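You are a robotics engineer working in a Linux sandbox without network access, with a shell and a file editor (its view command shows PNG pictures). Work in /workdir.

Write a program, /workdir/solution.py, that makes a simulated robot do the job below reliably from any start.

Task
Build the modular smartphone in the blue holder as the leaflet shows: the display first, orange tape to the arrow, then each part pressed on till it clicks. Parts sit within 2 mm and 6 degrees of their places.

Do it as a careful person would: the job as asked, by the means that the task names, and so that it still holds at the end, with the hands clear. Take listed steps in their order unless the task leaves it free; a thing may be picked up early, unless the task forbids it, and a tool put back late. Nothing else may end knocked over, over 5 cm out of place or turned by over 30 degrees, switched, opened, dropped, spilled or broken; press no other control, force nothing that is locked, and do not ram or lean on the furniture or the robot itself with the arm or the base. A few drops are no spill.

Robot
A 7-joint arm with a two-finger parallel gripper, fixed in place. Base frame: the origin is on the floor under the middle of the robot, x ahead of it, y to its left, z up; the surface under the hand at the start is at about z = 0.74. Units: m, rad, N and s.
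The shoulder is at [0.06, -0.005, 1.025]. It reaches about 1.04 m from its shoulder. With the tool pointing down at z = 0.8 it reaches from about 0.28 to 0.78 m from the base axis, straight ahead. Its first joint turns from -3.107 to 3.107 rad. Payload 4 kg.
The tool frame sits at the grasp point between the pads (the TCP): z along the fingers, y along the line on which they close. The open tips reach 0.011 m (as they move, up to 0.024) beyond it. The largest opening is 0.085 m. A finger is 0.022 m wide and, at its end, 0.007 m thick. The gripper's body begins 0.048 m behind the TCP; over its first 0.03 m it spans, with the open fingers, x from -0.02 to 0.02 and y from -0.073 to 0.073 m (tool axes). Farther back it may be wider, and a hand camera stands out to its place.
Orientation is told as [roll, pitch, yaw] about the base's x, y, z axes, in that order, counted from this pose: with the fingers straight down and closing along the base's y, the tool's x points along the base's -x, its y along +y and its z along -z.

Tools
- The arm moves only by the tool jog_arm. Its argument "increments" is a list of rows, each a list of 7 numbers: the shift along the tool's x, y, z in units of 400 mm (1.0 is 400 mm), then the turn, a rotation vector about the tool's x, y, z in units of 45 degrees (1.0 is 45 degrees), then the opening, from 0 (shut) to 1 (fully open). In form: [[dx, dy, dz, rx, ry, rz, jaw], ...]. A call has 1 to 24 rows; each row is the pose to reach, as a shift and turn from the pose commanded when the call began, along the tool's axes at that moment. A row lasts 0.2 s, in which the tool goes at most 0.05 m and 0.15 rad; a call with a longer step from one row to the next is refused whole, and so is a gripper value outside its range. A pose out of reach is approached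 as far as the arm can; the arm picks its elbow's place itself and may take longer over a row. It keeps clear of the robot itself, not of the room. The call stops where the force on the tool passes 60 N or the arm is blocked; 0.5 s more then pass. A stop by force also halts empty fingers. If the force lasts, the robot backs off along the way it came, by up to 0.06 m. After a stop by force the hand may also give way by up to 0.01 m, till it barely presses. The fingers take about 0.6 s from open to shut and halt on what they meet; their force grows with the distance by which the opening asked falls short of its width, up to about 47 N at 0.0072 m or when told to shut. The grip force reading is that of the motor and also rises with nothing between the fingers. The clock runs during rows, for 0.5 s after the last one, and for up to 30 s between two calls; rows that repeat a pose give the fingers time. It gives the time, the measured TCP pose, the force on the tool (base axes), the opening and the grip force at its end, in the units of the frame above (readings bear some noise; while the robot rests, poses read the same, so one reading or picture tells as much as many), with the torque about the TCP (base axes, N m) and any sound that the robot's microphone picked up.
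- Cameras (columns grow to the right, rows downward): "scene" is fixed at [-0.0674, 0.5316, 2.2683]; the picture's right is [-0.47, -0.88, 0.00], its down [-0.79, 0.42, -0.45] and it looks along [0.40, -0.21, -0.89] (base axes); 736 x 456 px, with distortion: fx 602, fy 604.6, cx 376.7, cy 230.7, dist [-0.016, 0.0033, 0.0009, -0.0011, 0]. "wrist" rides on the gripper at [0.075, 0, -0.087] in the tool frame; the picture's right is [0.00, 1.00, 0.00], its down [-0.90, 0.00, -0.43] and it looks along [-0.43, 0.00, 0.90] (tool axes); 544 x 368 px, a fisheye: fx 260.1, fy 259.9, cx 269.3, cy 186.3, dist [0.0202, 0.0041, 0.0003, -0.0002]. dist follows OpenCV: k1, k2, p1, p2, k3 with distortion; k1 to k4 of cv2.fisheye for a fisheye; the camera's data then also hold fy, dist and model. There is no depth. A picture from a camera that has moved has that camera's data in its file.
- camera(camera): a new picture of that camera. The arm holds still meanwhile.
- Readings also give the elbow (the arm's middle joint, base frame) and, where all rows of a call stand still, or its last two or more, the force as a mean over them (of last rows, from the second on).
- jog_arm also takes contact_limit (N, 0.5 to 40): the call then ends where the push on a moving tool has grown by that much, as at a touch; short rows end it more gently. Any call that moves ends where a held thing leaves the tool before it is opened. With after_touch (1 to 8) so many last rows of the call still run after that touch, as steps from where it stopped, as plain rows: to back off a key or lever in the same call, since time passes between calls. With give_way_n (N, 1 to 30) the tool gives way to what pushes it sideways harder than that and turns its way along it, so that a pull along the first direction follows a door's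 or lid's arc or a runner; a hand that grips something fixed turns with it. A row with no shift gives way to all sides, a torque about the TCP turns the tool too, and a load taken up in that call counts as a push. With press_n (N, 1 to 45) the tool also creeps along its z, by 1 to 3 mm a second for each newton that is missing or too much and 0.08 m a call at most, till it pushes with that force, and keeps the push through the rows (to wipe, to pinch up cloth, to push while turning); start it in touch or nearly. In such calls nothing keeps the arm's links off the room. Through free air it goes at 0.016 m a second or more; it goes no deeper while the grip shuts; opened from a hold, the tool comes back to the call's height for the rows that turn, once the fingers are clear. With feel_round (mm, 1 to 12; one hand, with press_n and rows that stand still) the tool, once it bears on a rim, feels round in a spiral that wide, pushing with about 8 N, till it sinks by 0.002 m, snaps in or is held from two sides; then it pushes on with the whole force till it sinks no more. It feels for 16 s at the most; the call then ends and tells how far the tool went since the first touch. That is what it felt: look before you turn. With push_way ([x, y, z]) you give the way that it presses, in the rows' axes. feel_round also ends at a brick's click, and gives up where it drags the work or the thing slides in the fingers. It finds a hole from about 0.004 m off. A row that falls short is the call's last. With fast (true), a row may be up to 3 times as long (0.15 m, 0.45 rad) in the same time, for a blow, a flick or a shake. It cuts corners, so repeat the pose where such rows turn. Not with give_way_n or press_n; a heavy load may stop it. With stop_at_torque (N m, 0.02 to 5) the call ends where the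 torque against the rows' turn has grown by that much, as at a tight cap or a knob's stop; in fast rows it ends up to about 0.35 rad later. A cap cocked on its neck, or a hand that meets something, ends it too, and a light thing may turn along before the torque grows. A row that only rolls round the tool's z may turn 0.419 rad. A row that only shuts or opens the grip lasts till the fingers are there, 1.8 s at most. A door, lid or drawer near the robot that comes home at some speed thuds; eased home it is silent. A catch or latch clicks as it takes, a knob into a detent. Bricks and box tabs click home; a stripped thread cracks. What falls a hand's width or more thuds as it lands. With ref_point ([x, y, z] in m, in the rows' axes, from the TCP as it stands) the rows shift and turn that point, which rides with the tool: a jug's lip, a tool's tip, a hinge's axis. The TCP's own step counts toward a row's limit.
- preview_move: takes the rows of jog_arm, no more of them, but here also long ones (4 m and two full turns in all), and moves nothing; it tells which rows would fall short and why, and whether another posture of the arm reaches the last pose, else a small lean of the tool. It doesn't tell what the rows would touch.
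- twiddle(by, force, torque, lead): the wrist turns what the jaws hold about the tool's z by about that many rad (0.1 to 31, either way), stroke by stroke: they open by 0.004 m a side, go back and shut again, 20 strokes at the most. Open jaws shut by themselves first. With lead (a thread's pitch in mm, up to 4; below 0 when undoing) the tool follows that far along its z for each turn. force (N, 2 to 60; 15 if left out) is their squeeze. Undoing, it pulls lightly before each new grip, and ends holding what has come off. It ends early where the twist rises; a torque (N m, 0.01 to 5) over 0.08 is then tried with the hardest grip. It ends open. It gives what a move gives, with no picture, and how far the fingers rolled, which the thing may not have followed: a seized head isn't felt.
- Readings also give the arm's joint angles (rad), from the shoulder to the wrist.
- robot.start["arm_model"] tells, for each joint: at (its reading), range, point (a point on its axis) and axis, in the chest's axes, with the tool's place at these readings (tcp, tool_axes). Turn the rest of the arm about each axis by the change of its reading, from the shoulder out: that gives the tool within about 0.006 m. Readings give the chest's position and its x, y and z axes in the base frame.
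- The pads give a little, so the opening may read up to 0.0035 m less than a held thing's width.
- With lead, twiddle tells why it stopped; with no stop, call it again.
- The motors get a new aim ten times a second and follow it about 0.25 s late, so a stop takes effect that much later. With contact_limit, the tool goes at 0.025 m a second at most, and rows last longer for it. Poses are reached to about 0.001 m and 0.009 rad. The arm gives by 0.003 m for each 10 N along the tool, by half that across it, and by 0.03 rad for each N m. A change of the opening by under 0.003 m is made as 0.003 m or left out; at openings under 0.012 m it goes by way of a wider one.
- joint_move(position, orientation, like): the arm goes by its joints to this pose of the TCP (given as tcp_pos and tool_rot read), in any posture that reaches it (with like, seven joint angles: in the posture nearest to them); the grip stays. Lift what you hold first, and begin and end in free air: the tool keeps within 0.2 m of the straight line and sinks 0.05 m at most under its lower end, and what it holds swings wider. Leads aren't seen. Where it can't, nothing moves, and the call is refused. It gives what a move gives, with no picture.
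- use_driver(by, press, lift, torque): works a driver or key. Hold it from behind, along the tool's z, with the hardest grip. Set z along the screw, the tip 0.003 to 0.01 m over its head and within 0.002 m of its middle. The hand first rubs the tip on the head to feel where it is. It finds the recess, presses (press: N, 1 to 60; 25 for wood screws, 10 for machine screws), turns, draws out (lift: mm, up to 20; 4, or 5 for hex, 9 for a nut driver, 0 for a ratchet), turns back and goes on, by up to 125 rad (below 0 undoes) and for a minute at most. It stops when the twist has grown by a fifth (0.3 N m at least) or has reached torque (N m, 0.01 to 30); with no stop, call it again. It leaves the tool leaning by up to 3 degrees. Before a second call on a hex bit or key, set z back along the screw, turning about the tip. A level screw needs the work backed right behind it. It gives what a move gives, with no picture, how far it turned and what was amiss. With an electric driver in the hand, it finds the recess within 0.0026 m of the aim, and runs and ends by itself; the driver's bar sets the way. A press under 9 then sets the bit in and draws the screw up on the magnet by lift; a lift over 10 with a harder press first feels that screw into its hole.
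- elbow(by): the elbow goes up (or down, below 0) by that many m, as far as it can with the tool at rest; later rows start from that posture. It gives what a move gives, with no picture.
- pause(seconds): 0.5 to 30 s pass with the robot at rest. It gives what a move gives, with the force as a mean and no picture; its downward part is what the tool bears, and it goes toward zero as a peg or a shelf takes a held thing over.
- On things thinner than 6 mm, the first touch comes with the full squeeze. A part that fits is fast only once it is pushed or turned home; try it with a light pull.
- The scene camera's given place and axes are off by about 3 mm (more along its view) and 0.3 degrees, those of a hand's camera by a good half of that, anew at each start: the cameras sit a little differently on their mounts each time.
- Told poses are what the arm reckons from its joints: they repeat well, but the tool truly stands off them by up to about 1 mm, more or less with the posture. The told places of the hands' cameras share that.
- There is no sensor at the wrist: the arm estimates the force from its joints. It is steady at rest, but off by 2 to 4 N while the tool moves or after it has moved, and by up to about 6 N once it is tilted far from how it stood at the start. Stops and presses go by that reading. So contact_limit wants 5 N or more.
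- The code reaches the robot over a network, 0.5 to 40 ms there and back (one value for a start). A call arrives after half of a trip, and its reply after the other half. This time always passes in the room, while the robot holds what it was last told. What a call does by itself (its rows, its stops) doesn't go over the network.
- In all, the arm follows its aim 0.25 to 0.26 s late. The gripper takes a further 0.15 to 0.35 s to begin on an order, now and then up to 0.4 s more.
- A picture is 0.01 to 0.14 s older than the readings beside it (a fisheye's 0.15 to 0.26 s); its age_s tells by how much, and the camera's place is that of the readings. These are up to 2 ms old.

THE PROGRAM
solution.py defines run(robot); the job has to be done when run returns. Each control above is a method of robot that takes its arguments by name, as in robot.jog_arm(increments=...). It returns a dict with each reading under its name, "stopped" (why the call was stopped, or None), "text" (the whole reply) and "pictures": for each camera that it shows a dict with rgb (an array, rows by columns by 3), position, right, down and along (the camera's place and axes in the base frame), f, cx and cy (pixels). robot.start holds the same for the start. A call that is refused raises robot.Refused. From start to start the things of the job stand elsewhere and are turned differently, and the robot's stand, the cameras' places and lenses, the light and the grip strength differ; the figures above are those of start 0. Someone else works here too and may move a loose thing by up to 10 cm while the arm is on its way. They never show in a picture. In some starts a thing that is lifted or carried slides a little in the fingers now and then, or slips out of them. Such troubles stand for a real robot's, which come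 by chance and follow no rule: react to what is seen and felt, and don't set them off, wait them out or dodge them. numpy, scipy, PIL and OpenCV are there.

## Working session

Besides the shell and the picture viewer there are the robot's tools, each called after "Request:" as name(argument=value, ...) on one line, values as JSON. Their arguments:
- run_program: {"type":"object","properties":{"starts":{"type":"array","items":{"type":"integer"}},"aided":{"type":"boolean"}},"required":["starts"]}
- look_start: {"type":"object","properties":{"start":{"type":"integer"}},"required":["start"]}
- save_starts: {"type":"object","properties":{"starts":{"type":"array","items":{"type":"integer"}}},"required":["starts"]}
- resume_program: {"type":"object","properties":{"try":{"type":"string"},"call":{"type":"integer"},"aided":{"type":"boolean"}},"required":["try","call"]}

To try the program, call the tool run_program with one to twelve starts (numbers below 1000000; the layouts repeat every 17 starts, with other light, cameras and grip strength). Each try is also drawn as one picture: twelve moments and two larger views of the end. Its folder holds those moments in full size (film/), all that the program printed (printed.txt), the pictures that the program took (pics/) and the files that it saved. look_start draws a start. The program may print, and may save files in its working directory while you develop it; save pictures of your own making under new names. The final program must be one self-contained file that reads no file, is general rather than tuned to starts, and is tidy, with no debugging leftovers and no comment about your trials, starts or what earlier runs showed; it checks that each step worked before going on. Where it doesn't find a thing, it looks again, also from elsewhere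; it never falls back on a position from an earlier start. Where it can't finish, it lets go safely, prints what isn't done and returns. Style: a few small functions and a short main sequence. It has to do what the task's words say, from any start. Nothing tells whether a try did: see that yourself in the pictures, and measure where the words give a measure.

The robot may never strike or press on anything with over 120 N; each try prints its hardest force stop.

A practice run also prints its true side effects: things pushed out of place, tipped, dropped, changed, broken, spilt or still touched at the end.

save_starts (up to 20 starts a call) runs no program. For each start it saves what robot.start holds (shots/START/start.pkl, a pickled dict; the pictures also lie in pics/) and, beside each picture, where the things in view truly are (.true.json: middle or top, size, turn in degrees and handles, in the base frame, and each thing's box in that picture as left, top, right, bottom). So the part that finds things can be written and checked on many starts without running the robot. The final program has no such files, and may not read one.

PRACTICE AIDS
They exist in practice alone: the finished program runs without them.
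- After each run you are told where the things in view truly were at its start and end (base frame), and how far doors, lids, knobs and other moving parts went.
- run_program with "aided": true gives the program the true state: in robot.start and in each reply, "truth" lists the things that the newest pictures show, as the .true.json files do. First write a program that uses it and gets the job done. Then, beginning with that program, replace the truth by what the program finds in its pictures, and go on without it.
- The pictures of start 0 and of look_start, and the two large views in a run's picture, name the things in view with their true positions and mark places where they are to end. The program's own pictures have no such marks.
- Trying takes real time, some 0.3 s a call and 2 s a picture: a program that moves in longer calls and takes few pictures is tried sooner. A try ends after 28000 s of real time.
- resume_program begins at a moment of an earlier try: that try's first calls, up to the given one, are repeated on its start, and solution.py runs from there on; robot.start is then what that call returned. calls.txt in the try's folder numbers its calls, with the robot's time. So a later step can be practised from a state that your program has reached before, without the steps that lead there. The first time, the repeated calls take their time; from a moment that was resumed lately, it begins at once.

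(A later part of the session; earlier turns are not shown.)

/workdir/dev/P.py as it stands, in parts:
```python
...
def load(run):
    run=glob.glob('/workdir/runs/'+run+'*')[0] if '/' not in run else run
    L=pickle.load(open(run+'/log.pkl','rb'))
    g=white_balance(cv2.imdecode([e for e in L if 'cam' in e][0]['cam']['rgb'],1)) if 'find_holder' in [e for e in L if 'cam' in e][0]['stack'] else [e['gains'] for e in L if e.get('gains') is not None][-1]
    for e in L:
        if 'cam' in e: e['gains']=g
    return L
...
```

View /workdir/view/final_064_start140.png

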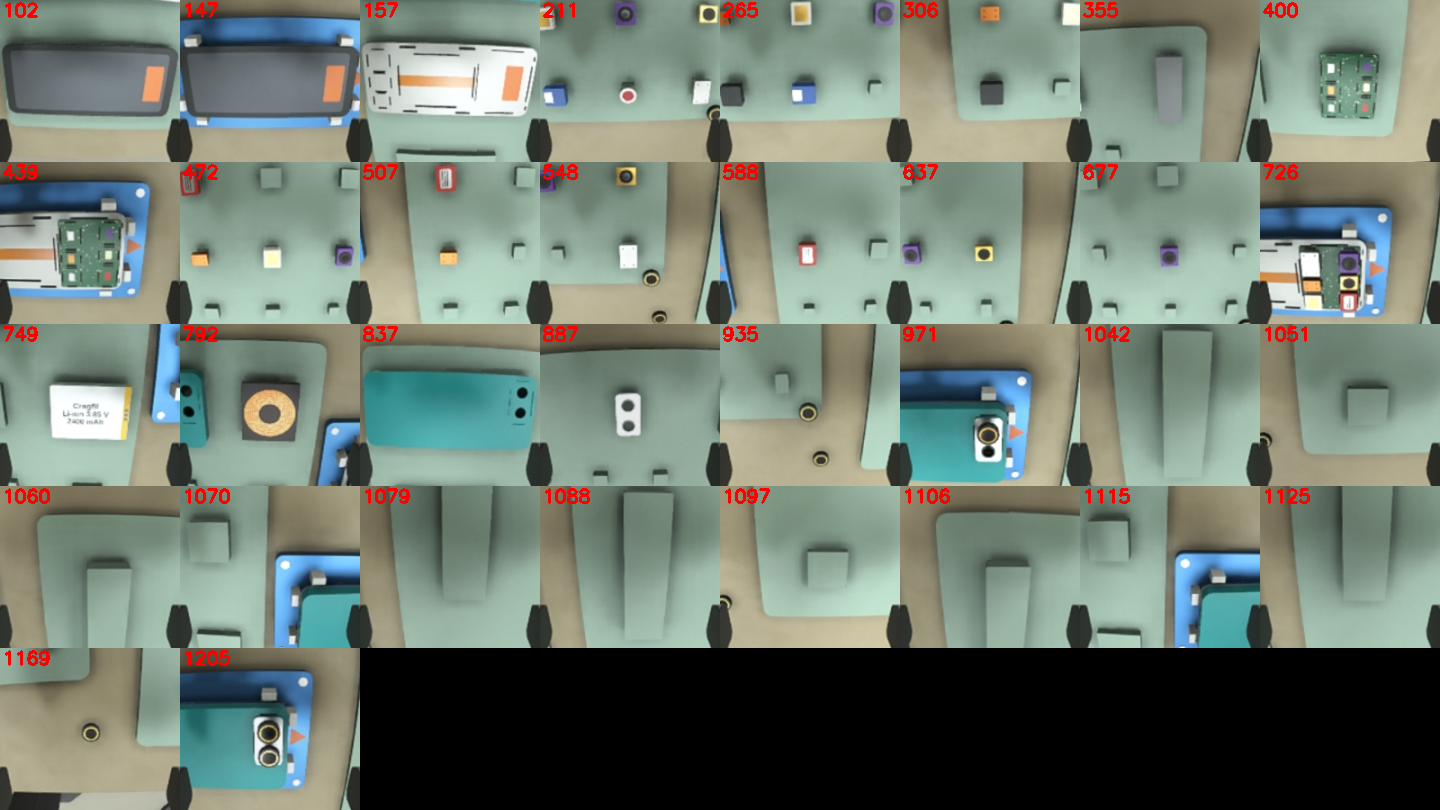

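View /workdir/view/final_064_start144.png

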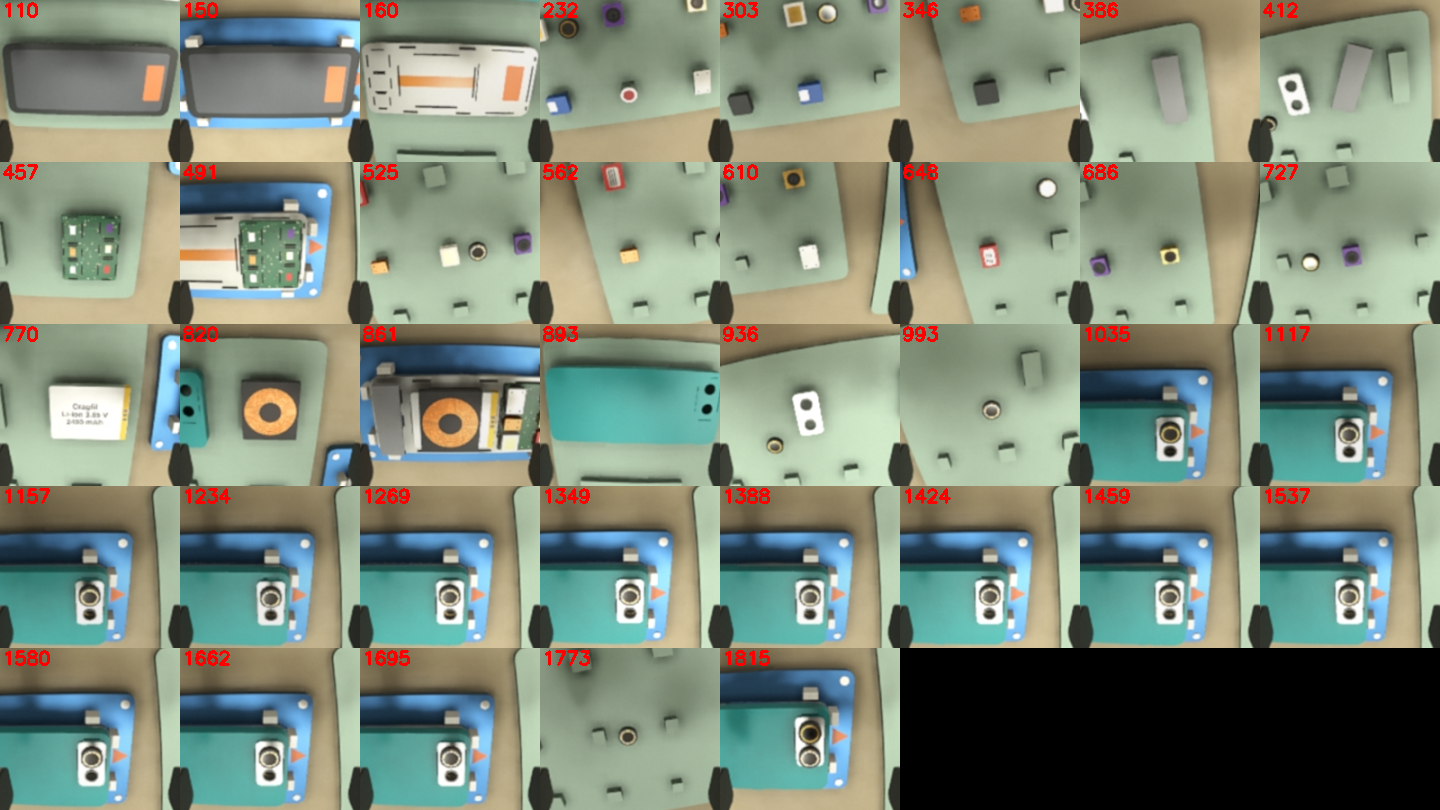

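View /workdir/view/final_064_start145.png

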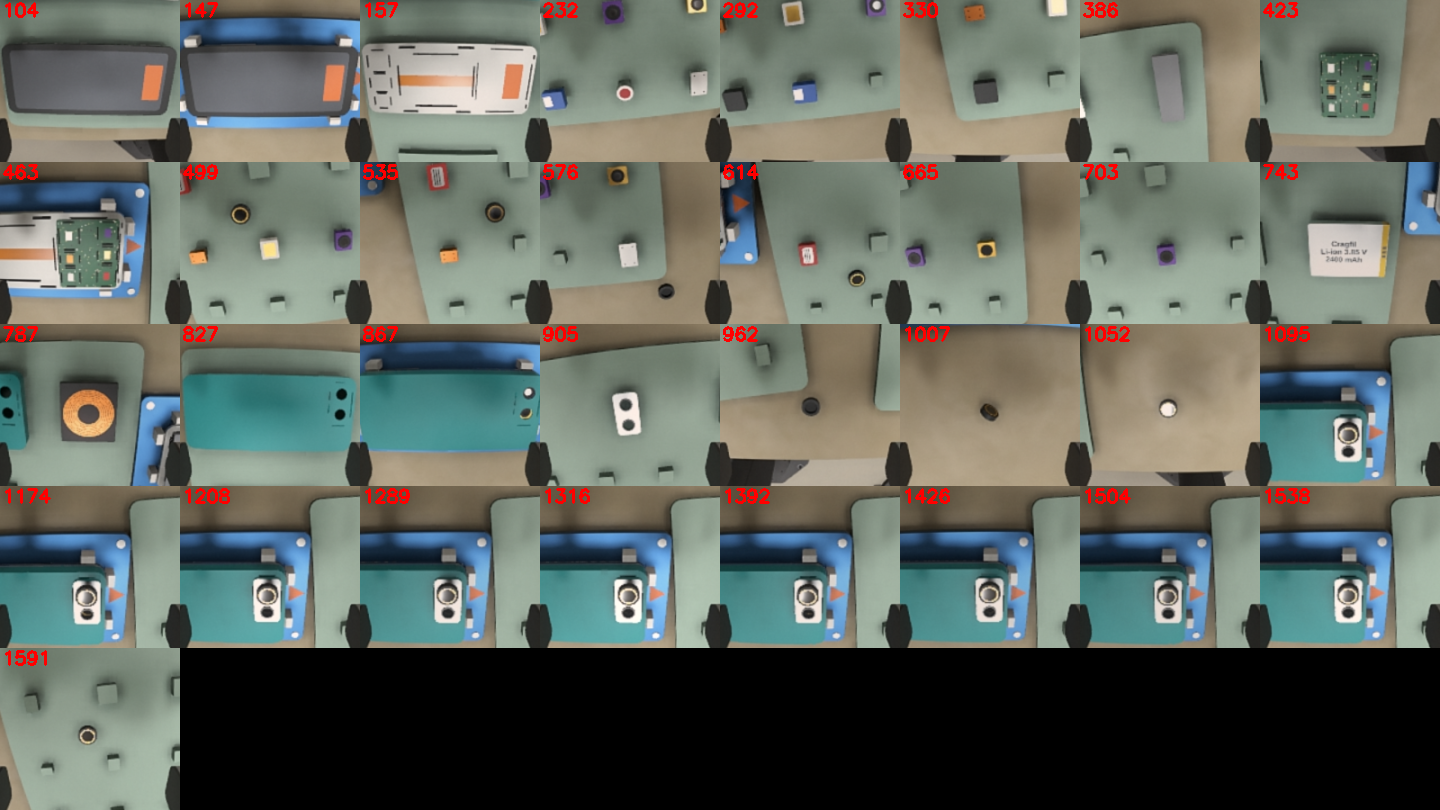

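View /workdir/view/final_064_start149.png

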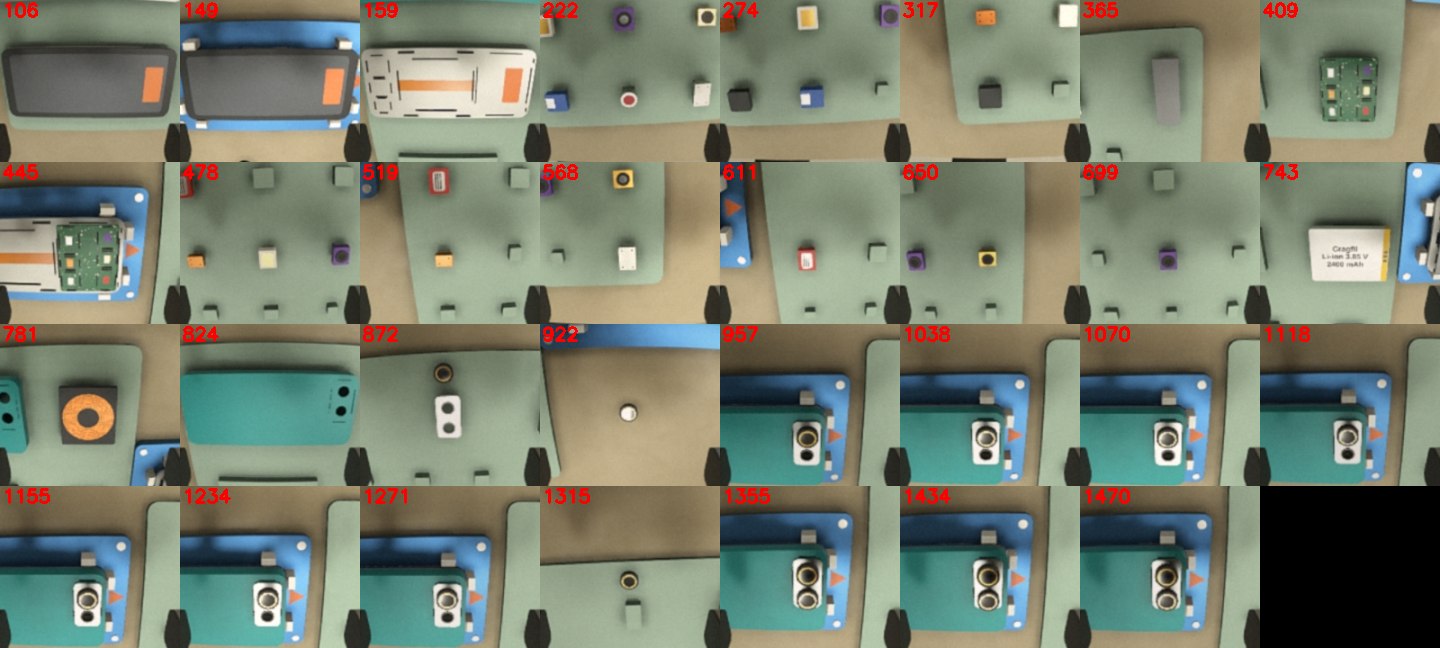

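View /workdir/view/final_064_start146.png

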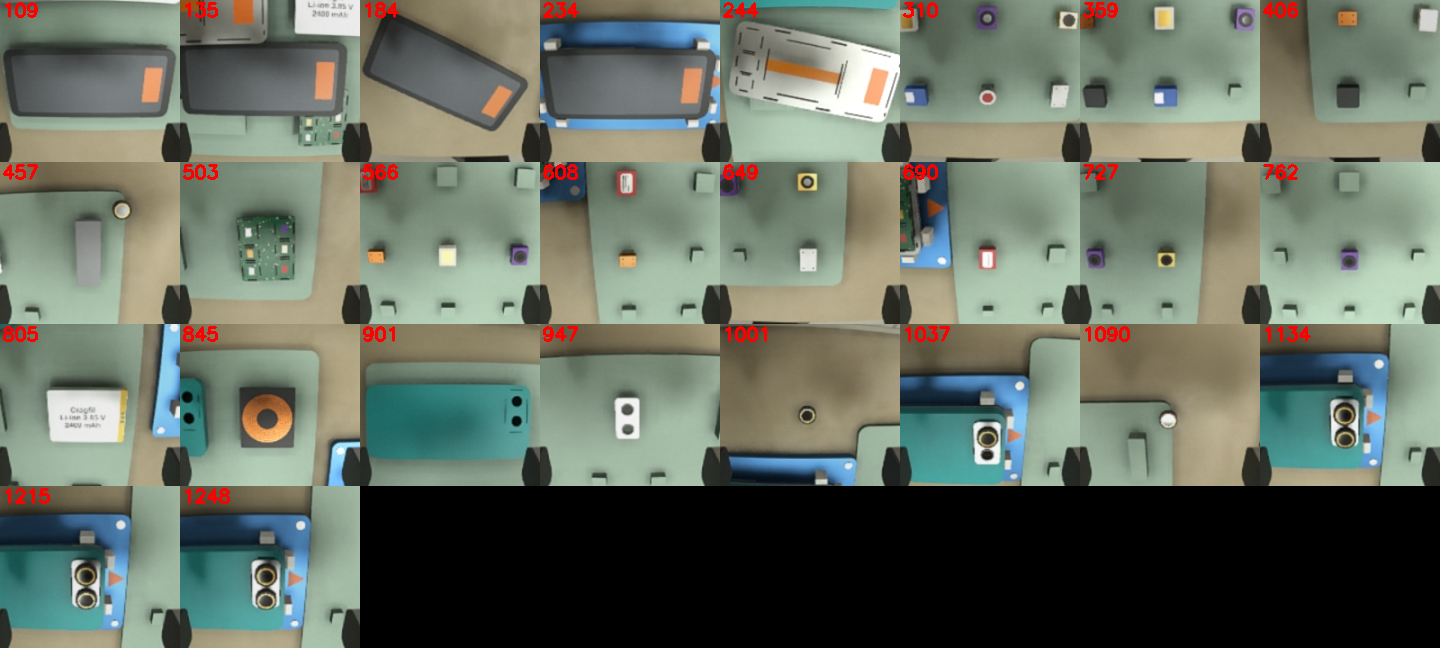

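View /workdir/view/final_064_start143.png

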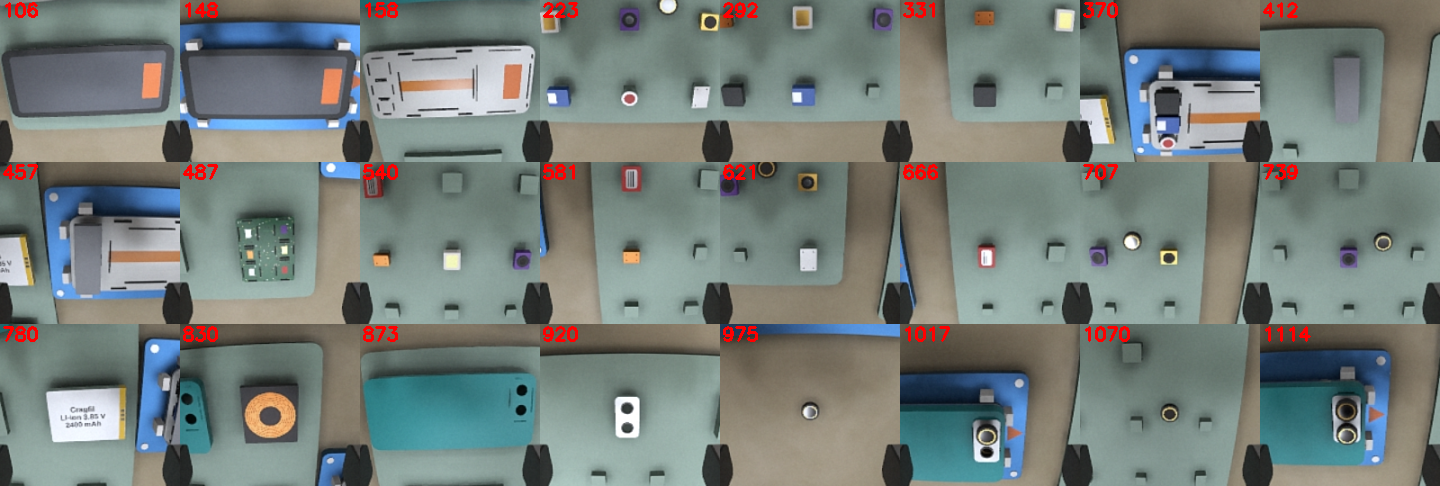

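View /workdir/view/final_064_start147.png

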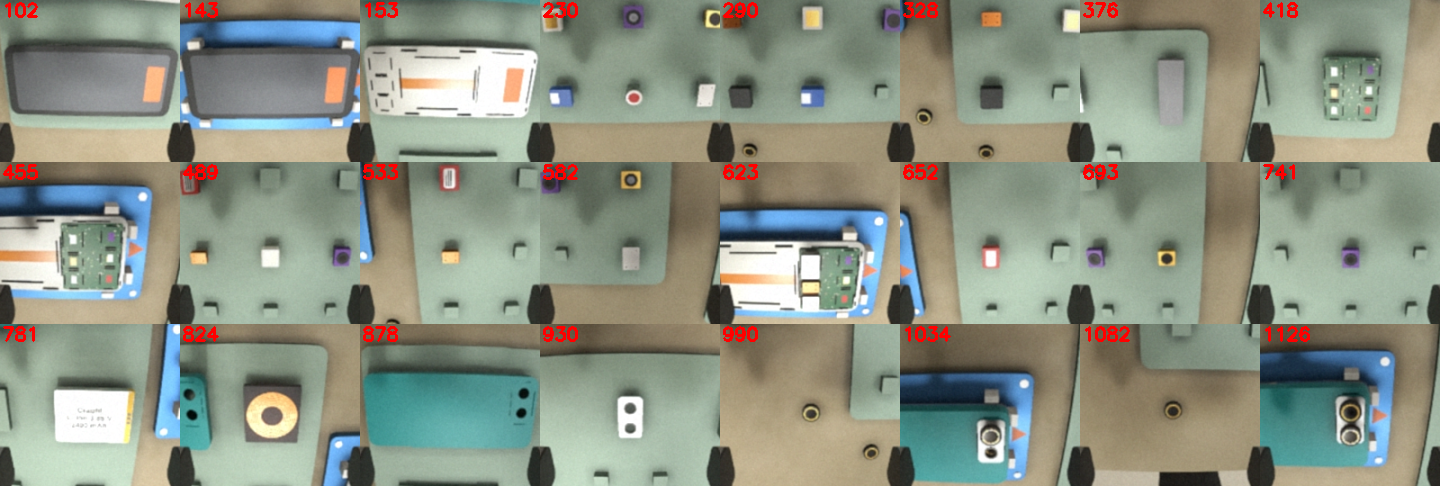

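```bash
cd /workdir && export OMP_NUM_THREADS=1; for s in 141 142 148; do python3 dev/sheet_final.py 064_start$s; done; python3 - <<'E'
import cv2,numpy as np
ims=[cv2.resize(cv2.imread(f'/workdir/view/final_064_start{s}.png'),None,fx=.75,fy=.75,interpolation=cv2.INTER_AREA) for s in (141,142,148)]
cv2.imwrite('/workdir/view/final_rest.png',np.vstack(ims))
E
grep -h "work_in" runs/*/trace.txt | grep -o "strokes [0-9]* snaps [0-9]*\|\[(.*)\]$" | paste - - | grep "\[(" | tail -60 | cut -c1-100; cat dev/t72.py | head -30; python3 -c "
import json,glob
f=sorted(glob.glob('/workdir/shots/*/pics/*wrist.true.json')+glob.glob('/workdir/shots/*/*.true.json')+glob.glob('/workdir/pics/*.true.json'))
for g in f:
    r=[t for t in json.load(open(g)) if t['name']=='lens ring']
    if r: print(g,r[0]); break
"
```

```text
064_start141 23
064_start142 23
064_start148 23
strokes 4 snaps 18	[(179.0, 0, 0.776)]
strokes 3 snaps 19	[(95.0, 0, 0.776)]
strokes 14 snaps 16	[(-108.0, 0, 0.777)]
strokes 14 snaps 16	[(-152.0, 0, 0.777)]
strokes 14 snaps 16	[(162.0, 0, 0.777)]
strokes 14 snaps 16	[(118.0, 0, 0.777)]
strokes 14 snaps 16	[(72.0, 0, 0.777)]
strokes 14 snaps 16	[(26.0, 0, 0.777)]
strokes 14 snaps 16	[(-34.0, 0, 0.777)]
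strokes 14 snaps 16	[(-76.0, 0, 0.777)]
strokes 8 snaps 17	[(91.0, 0, 0.776)]
strokes 0 snaps 18	[(138.0, 0, 0.776)]
[(-128.0, 0, 0.776)]	strokes 3 snaps 0
[(-108.0, 1, 0.777)]	strokes 14 snaps 0
[(-108.0, 0, 0.777)]	strokes 14 snaps 0
[(-109.0, 0, 0.777)]	strokes 11 snaps 0
[(-109.0, 0, 0.777)]	strokes 14 snaps 0
[(-109.0, 0, 0.777)]	strokes 14 snaps 0
[(-164.0, 0, 0.777)]	strokes 1 snaps 1
[(143.0, 0, 0.776)]	strokes 14 snaps 1
[(-64.0, 0, 0.777)]	strokes 14 snaps 1
[(-69.0, 0, 0.777)]	strokes 14 snaps 1
[(-84.0, 0, 0.777)]	strokes 4 snaps 19
[(-121.0, 0, 0.776)]	strokes 4 snaps 20
[(-87.0, 0, 0.776)]	strokes 8 snaps 18
strokes 2 snaps 18	[(-83.0, 0, 0.776)]
strokes 5 snaps 19	[(94.0, 6, 0.777)]
strokes 13 snaps 17	[(-6.0, 0, 0.776)]
strokes 2 snaps 18	[(43.0, 0, 0.776)]
strokes 14 snaps 17	[(28.0, 0, 0.777)]
strokes 14 snaps 17	[(-30.0, 0, 0.777)]
strokes 13 snaps 18	[(-93.0, 0, 0.776)]
strokes 4 snaps 4	[(-90.0, 0, 0.776)]
[(44.0, 0, 0.776)]	strokes 4 snaps 5
[(137.0, 0, 0.776)]	strokes 5 snaps 5
import glob,re,collections
C=collections.Counter(); bad=[]
for d in sorted(glob.glob('/workdir/runs/0[45]*')):
    try: T=open(d+'/trace.txt').read()
    except: continue
    if d.split('/')[-1][:3]<'046': continue
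    row=[]
    for blk in T.split('== ')[1:]:
        if 'lens ring' in blk[:30]:
            n=blk.count('work_in strokes'); ok=' snap ' in blk
            if n: C[(n,ok)]+=1; row.append('%d%s'%(n,'' if ok else '!'))
    if row: bad.append(d.split('/')[-1].replace('start','')+':'+','.join(row))
print(sorted(C.items())); print(' '.join(bad))Traceback (most recent call last):
  File "<string>", line 5, in <module>
    r=[t for t in json.load(open(g)) if t['name']=='lens ring']
                                        ~^^^^^^^^
TypeError: string indices must be integers, not 'str'
```

View /workdir/view/final_rest.png

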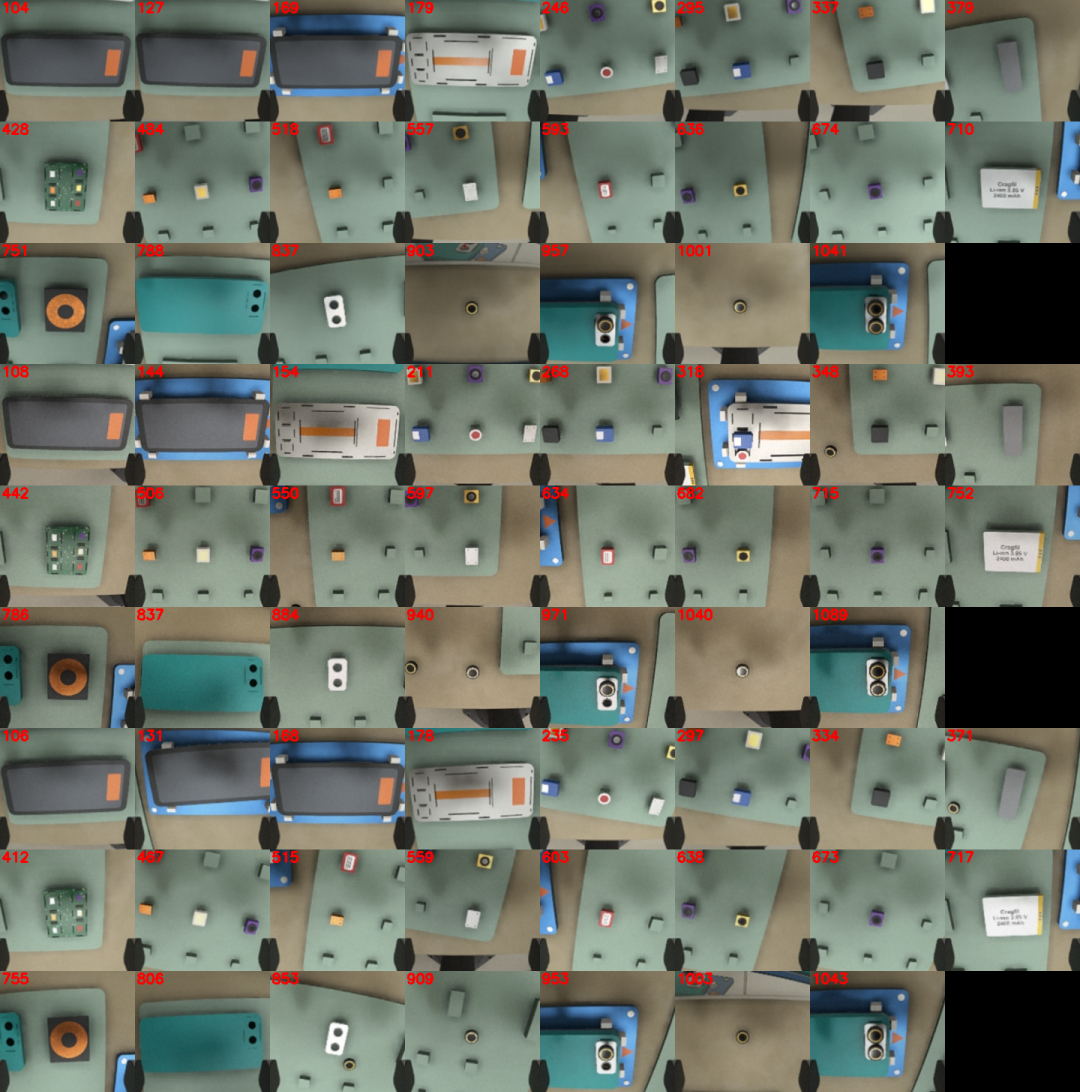

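```bash
cd /workdir && export OMP_NUM_THREADS=1; cat > dev/t90.py <<'E'
import glob,pickle,numpy as np,os
for d in sorted(glob.glob('/workdir/runs/*')):
    f=d+'/log.pkl'
    if not os.path.exists(f) or os.path.getsize(f)<1000: continue
    try: L=pickle.load(open(f,'rb'))
    except Exception as e: continue
    if not isinstance(L,list) or not L or not isinstance(L[0],dict): continue
    for i,e in enumerate(L):
        if 'snap' in str(e.get('heard')) and 'ring' in str(e.get('part')) and e.get('truth') and 'tcp_pos' in e:
            p=np.array(e['tcp_pos'][:2])
            R=[t for t in e['truth'] if t['name']=='lens ring' and np.linalg.norm(np.array(t['centre'][:2])-p)<0.007]
            if not R: continue
            c=np.array(R[0]['centre'][:2])
            def y(k):
                T=[t for t in (L[k].get('truth') or []) if t['name']=='lens ring' and np.linalg.norm(np.array(t['centre'][:2])-c)<0.003] if 0<=k<len(L) else []
                return '%4d'%((T[0]['yaw']+22)%45-22) if T else '   .'
            print(d.split('/')[-1].ljust(14),''.join(y(k) for k in range(i-5,i)),' |',y(i),'|',''.join(y(k) for k in (i+1,i+2,i+4,i+8,i+12)),' end',y(len(L)-1),(e.get('stack') or [''])[-1])
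E
python3 dev/t90.py
```

```text
031_start32       4   4   4   4   4  |    4 |    4   4   4   4   4  end    . press
031_start34       2   2   2   2   2  |    2 |    2   2   2   2   2  end    . press
046_start54      20  20 -21 -15  -8  |   -1 |   -1  -1  -1  -1  -1  end   -1 work_in
046_start54     -10 -10 -10  -6  -2  |    5 |    5   5   5   .   .  end    5 work_in
046_start56     -10  -3   2   8   8  |    1 |    1   1   1   1   1  end    1 work_in
046_start56       3   3   3   3   3  |    3 |    3   3   3   .   .  end    3 work_in
046_start57      -3  -3  -3  -3  -3  |    8 |    7   7   7   .   .  end    7 work_in
049_start55       4   4   4   4   4  |    8 |    8   8   8   .   .  end    7 work_in
049_start55       6   6   6   6   6  |    6 |    6   6   .   .   .  end    6 take
050_start58     -17 -17  -9  -3   2  |   14 |   14  14  14  14  14  end   14 work_in
050_start58      21  21 -18 -12  -5  |    3 |    3   3   3   .   .  end    3 work_in
050_start61     -10 -10 -10 -10  -3  |    9 |    7   8   8   8   8  end    7 work_in
050_start61      16 -21 -15  -9  -3  |    6 |    4   3   3   .   .  end    3 work_in
054_start83      15  13  10   8   4  |   -7 |   -6  -6  -6  -6  -6  end   -6 work_in
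054_start83     -18 -18 -18 -18 -10  |   -2 |   -2  -2  -2  -2  -2  end   -2 work_in
054_start84      15  12  10   8   5  |   -4 |   -3  -3  -3  -3  -3  end   -3 work_in
057_start112    -12 -12  -9  -6  -3  |    0 |    0   0   0   0   0  end    0 work_in
057_start113     -6  -5  -3  -2  -2  |    0 |   -1  -1  -1  -1   .  end    . work_in
057_start116     -9  -7  -5  -3  -2  |    2 |    2   2   2   2   .  end    . work_in
```

```bash
cd /workdir && export OMP_NUM_THREADS=1; cat > dev/t91.py <<'E'
import sys,pickle,numpy as np
for d in sys.argv[1:]:
    L=pickle.load(open(f'/workdir/runs/{d}/log.pkl','rb')); row=[]; first=True
    for e in L:
        st=e.get('stack') or ['']
        if st[-1]=='work_in' and len(e['kw'].get('increments',[]))>=10:
            p=np.array(e['tcp_pos'])
            R=[t for t in e.get('truth') or [] if t['name']=='lens ring' and np.linalg.norm(np.array(t['centre'][:2])-p[:2])<0.007]
            if R and first: print(R[0]); first=False
            if not row: z0=p[2]
            row.append('%s/%.1f/%.0f%s'%('%d'%((R[0]['yaw']+22)%45-22) if R else '?',(p[2]-z0)*1e3,e['ft_torque'][2]*100,'*' if e.get('heard') else ''))
        elif row and st[-1]!='work_in': print(d,' '.join(row)); row=[]
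E
python3 dev/t91.py 057_start112 057_start113 057_start116 054_start83 054_start84 050_start58 | cut -c1-420; grep -n "ring" dev/*.py | cut -d: -f1 | sort | uniq -c | sort -rn | head -8; cat dev/flip.py | head -40
```

```text
{'name': 'lens ring', 'centre': [0.702, 0.09, 0.777], 'size': [0.014, 0.014, 0.004], 'yaw': -99.0, 'tilt': 1, 'foot_top_z': [0.775, 0.779]}
057_start112 -9/0.0/-13 -6/-0.1/-6 -3/-0.3/-5 0/-1.3/0*
057_start112 ?/0.0/-15 ?/0.0/-10 ?/0.0/-11 ?/0.0/-5 ?/0.0/0 ?/0.0/-23 ?/0.0/-24 ?/0.0/-8 ?/0.0/-14 ?/0.0/-3 ?/0.0/-2 ?/0.0/-21 ?/0.0/-4 ?/0.0/-21 ?/-0.2/-2 ?/-0.2/-14 ?/-0.2/4 ?/-0.2/-5 ?/-0.5/3 ?/-0.5/-17 ?/-1.2/3*
{'name': 'lens ring', 'centre': [0.552, 0.139, 0.777], 'size': [0.014, 0.014, 0.004], 'yaw': 30.0, 'tilt': 1, 'foot_top_z': [0.775, 0.779]}
057_start113 -15/0.0/-15 -15/0.0/-14 -14/0.0/-20 -13/0.0/-14 -12/0.0/-21 -10/0.0/-26 -9/0.0/-12 -8/0.0/-24 -7/0.0/-6 -6/0.0/-16 -5/0.0/-14 -3/0.0/-17 -2/0.0/-20 -2/0.0/-16 0/-1.2/-17*
057_start113 ?/0.0/-11 ?/-0.1/-23 ?/0.0/-13 ?/-1.1/-23*
{'name': 'lens ring', 'centre': [0.652, 0.139, 0.777], 'size': [0.014, 0.014, 0.004], 'yaw': 114.0, 'tilt': 1, 'foot_top_z': [0.775, 0.779]}
057_start116 -21/0.0/-27 -19/0.0/-17 -18/0.0/-1 -17/0.1/-11 -17/0.1/-15 -16/0.1/-9 -15/0.1/-20 -14/0.1/-22 -13/0.1/-1 -12/0.1/-14 -12/0.1/2 -11/0.1/-3 -10/0.2/-30 -10/0.3/-9 -9/0.2/12 -7/0.3/-13 -5/0.2/-21 -3/0.3/-4 -2/0.2/-14 2/-1.1/-8*
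057_start116 ?/0.0/0 ?/0.0/-9 ?/0.0/-15 ?/-0.4/-15 ?/-1.1/2*
{'name': 'lens ring', 'centre': [0.553, -0.01, 0.777], 'size': [0.014, 0.014, 0.004], 'yaw': 7.0, 'tilt': 1, 'foot_top_z': [0.774, 0.779]}
054_start83 7/0.0/-33 9/0.1/-15 12/0.1/0 14/0.0/-5 16/0.0/-8 18/0.0/-24 20/0.0/-20 15/-0.2/0 13/0.0/4 10/-0.1/7 8/-0.2/-1 4/-0.2/-14 -7/-1.3/-13*
054_start83 -10/0.0/-18 -2/-1.0/-14*
{'name': 'lens ring', 'centre': [0.602, 0.14, 0.777], 'size': [0.014, 0.014, 0.004], 'yaw': 28.0, 'tilt': 1, 'foot_top_z': [0.775, 0.779]}
054_start84 -17/0.0/-15 -16/-0.1/-10 -15/0.0/-2 -14/0.0/-17 -13/-0.1/-18 -12/-0.1/-10 -12/-0.1/-12 -13/-0.1/5 -14/-0.1/17 -15/-0.1/-1 -15/0.0/24 -16/0.0/15 -17/0.0/11 -17/-0.1/15
054_start84 16/0.0/-17 16/0.0/-7 17/0.0/7 18/0.0/-3 19/0.5/-10 20/0.5/-2 21/0.5/-20 19/0.3/7 16/0.6/18 16/0.6/23 16/0.2/1 16/0.2/6 16/0.2/6 15/0.3/11
054_start84 9/0.0/-21 12/0.1/-15 14/0.2/-26 15/-0.1/-19 16/-0.1/-6 16/0.1/-12 17/0.1/-15 15/0.1/9 12/0.0/-1 10/0.0/6 8/-0.1/9 5/0.1/5 -4/-1.4/-7*
054_start84 ?/0.0/-13 ?/0.0/-13 ?/0.0/-17 ?/0.2/-28 ?/0.3/1 ?/0.1/-24 ?/0.1/-4 ?/-0.8/14*
{'name': 'lens ring', 'centre': [0.603, 0.09, 0.777], 'size': [0.014, 0.014, 0.004], 'yaw': -144.0, 'tilt': 1, 'foot_top_z': [0.774, 0.779]}
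050_start58 -9/0.0/-3 -3/0.2/-5 2/-0.2/-1 14/-1.4/-5*
050_start58 -18/0.0/-13 -12/0.0/-22 -5/0.3/-5 3/-1.0/-14*
      6 dev/wrap.py
      5 dev/t74.py
      3 dev/t90.py
      3 dev/t76.py
      3 dev/t46.py
      3 dev/t43.py
      3 dev/t22.py
      3 dev/exp7.py
# harness: lay the plain parts upside down first
SKIP=('earpiece','zoom camera','wide camera','battery','charging coil','first lens ring','second lens ring','back shell','camera bezel')
FLIP={'speaker','radio shield','processor shield'}
NAMES=[n for n,p in zip(NAMES,PARTS) if p.name not in SKIP]; PARTS[:]=[p for p in PARTS if p.name not in SKIP]
_find=find
def true_tilt(part):
    name=NAMES[[q.name for q in PARTS].index(part.name)]
    return [t['tilt'] for t in ST['truth'] if t['name']==name]
def find(bench,part,near,failed):
    pose=_find(bench,part,near,failed)
    if part.name in FLIP:
        FLIP.discard(part.name); say('   FLIPPING')
        for i in range(3):
            t=true_tilt(part)
            if t and t[0]>170: break
            if t and t[0]<30: pose=pose.reversed() if pose.tilt<1.57 else pose
            near=move(bench,part,pose,[]); pose=_find(bench,part,near,[])
            if pose.tilt<0.3: break
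        say('   FLIPPED',true_tilt(part)); ST['n0']=ST['n']
        if pose.tilt>2.5: pose=_find(bench,part,pose.reversed(),[])
    say('   believed tilt %.0f true'%np.degrees(pose.tilt),true_tilt(part))
    return pose
CAP=700
```

```bash
cd /workdir && export OMP_NUM_THREADS=1; cat > dev/t92.py <<'E'
import glob,pickle,numpy as np,os
out=[]
for d in sorted(glob.glob('/workdir/runs/*')):
    f=d+'/log.pkl'
    if not os.path.exists(f) or os.path.getsize(f)<1000: continue
    try: L=pickle.load(open(f,'rb'))
    except Exception as e: continue
    if not isinstance(L,list) or not L or not isinstance(L[0],dict): continue
    for i,e in enumerate(L):
        if 'snap' in str(e.get('heard')) and 'motor' in str(e.get('part')):
            for k in range(i,min(len(L),i+400)):
                T=[t for t in (L[k].get('truth') or []) if t['name']=='vibration motor']
                if T: out.append('%s:%d(%d)'%(d.split('/')[-1].replace('start',''),T[0]['yaw'],(T[0]['yaw']+22)%45-22)); break
print(' '.join(out))
E
python3 dev/t92.py
```

```text
017_18:-175(5) 019_18:-51(-6) 019_23:-120(15) 019_29:-115(20) 019_31:-78(12) 031_32:-118(17) 031_33:-85(5) 031_34:-60(-15) 031_35:-52(-7) 031_36:-120(15) 031_37:-59(-14) 038_50:-49(-4) 038_51:-96(-6) 038_52:-88(2) 038_53:-98(-8) 038_53:-97(-7) 046_54:-133(2) 046_55:-135(0) 046_56:-127(8) 046_57:-88(2) 050_58:-54(-9) 050_59:-88(2) 050_60:-97(-7) 050_61:-98(-8) 050_64:-97(-7) 050_65:-118(17) 050_69:-136(-1) 054_79:-130(5) 054_80:-129(6) 054_83:176(-4) 054_84:-137(-2) 055_79:-155(-20) 055_80:-93(-3) 061_126:-90(0) 061_128:-82(8) 061_131:-100(-10) 061_133:-108(-18) 062_126:-89(1) 062_128:-81(9) 062_131:-101(-11) 062_133:-107(-17) 063_126:-91(-1) 063_128:-83(7) 063_131:-101(-11) 063_133:-124(11)
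```

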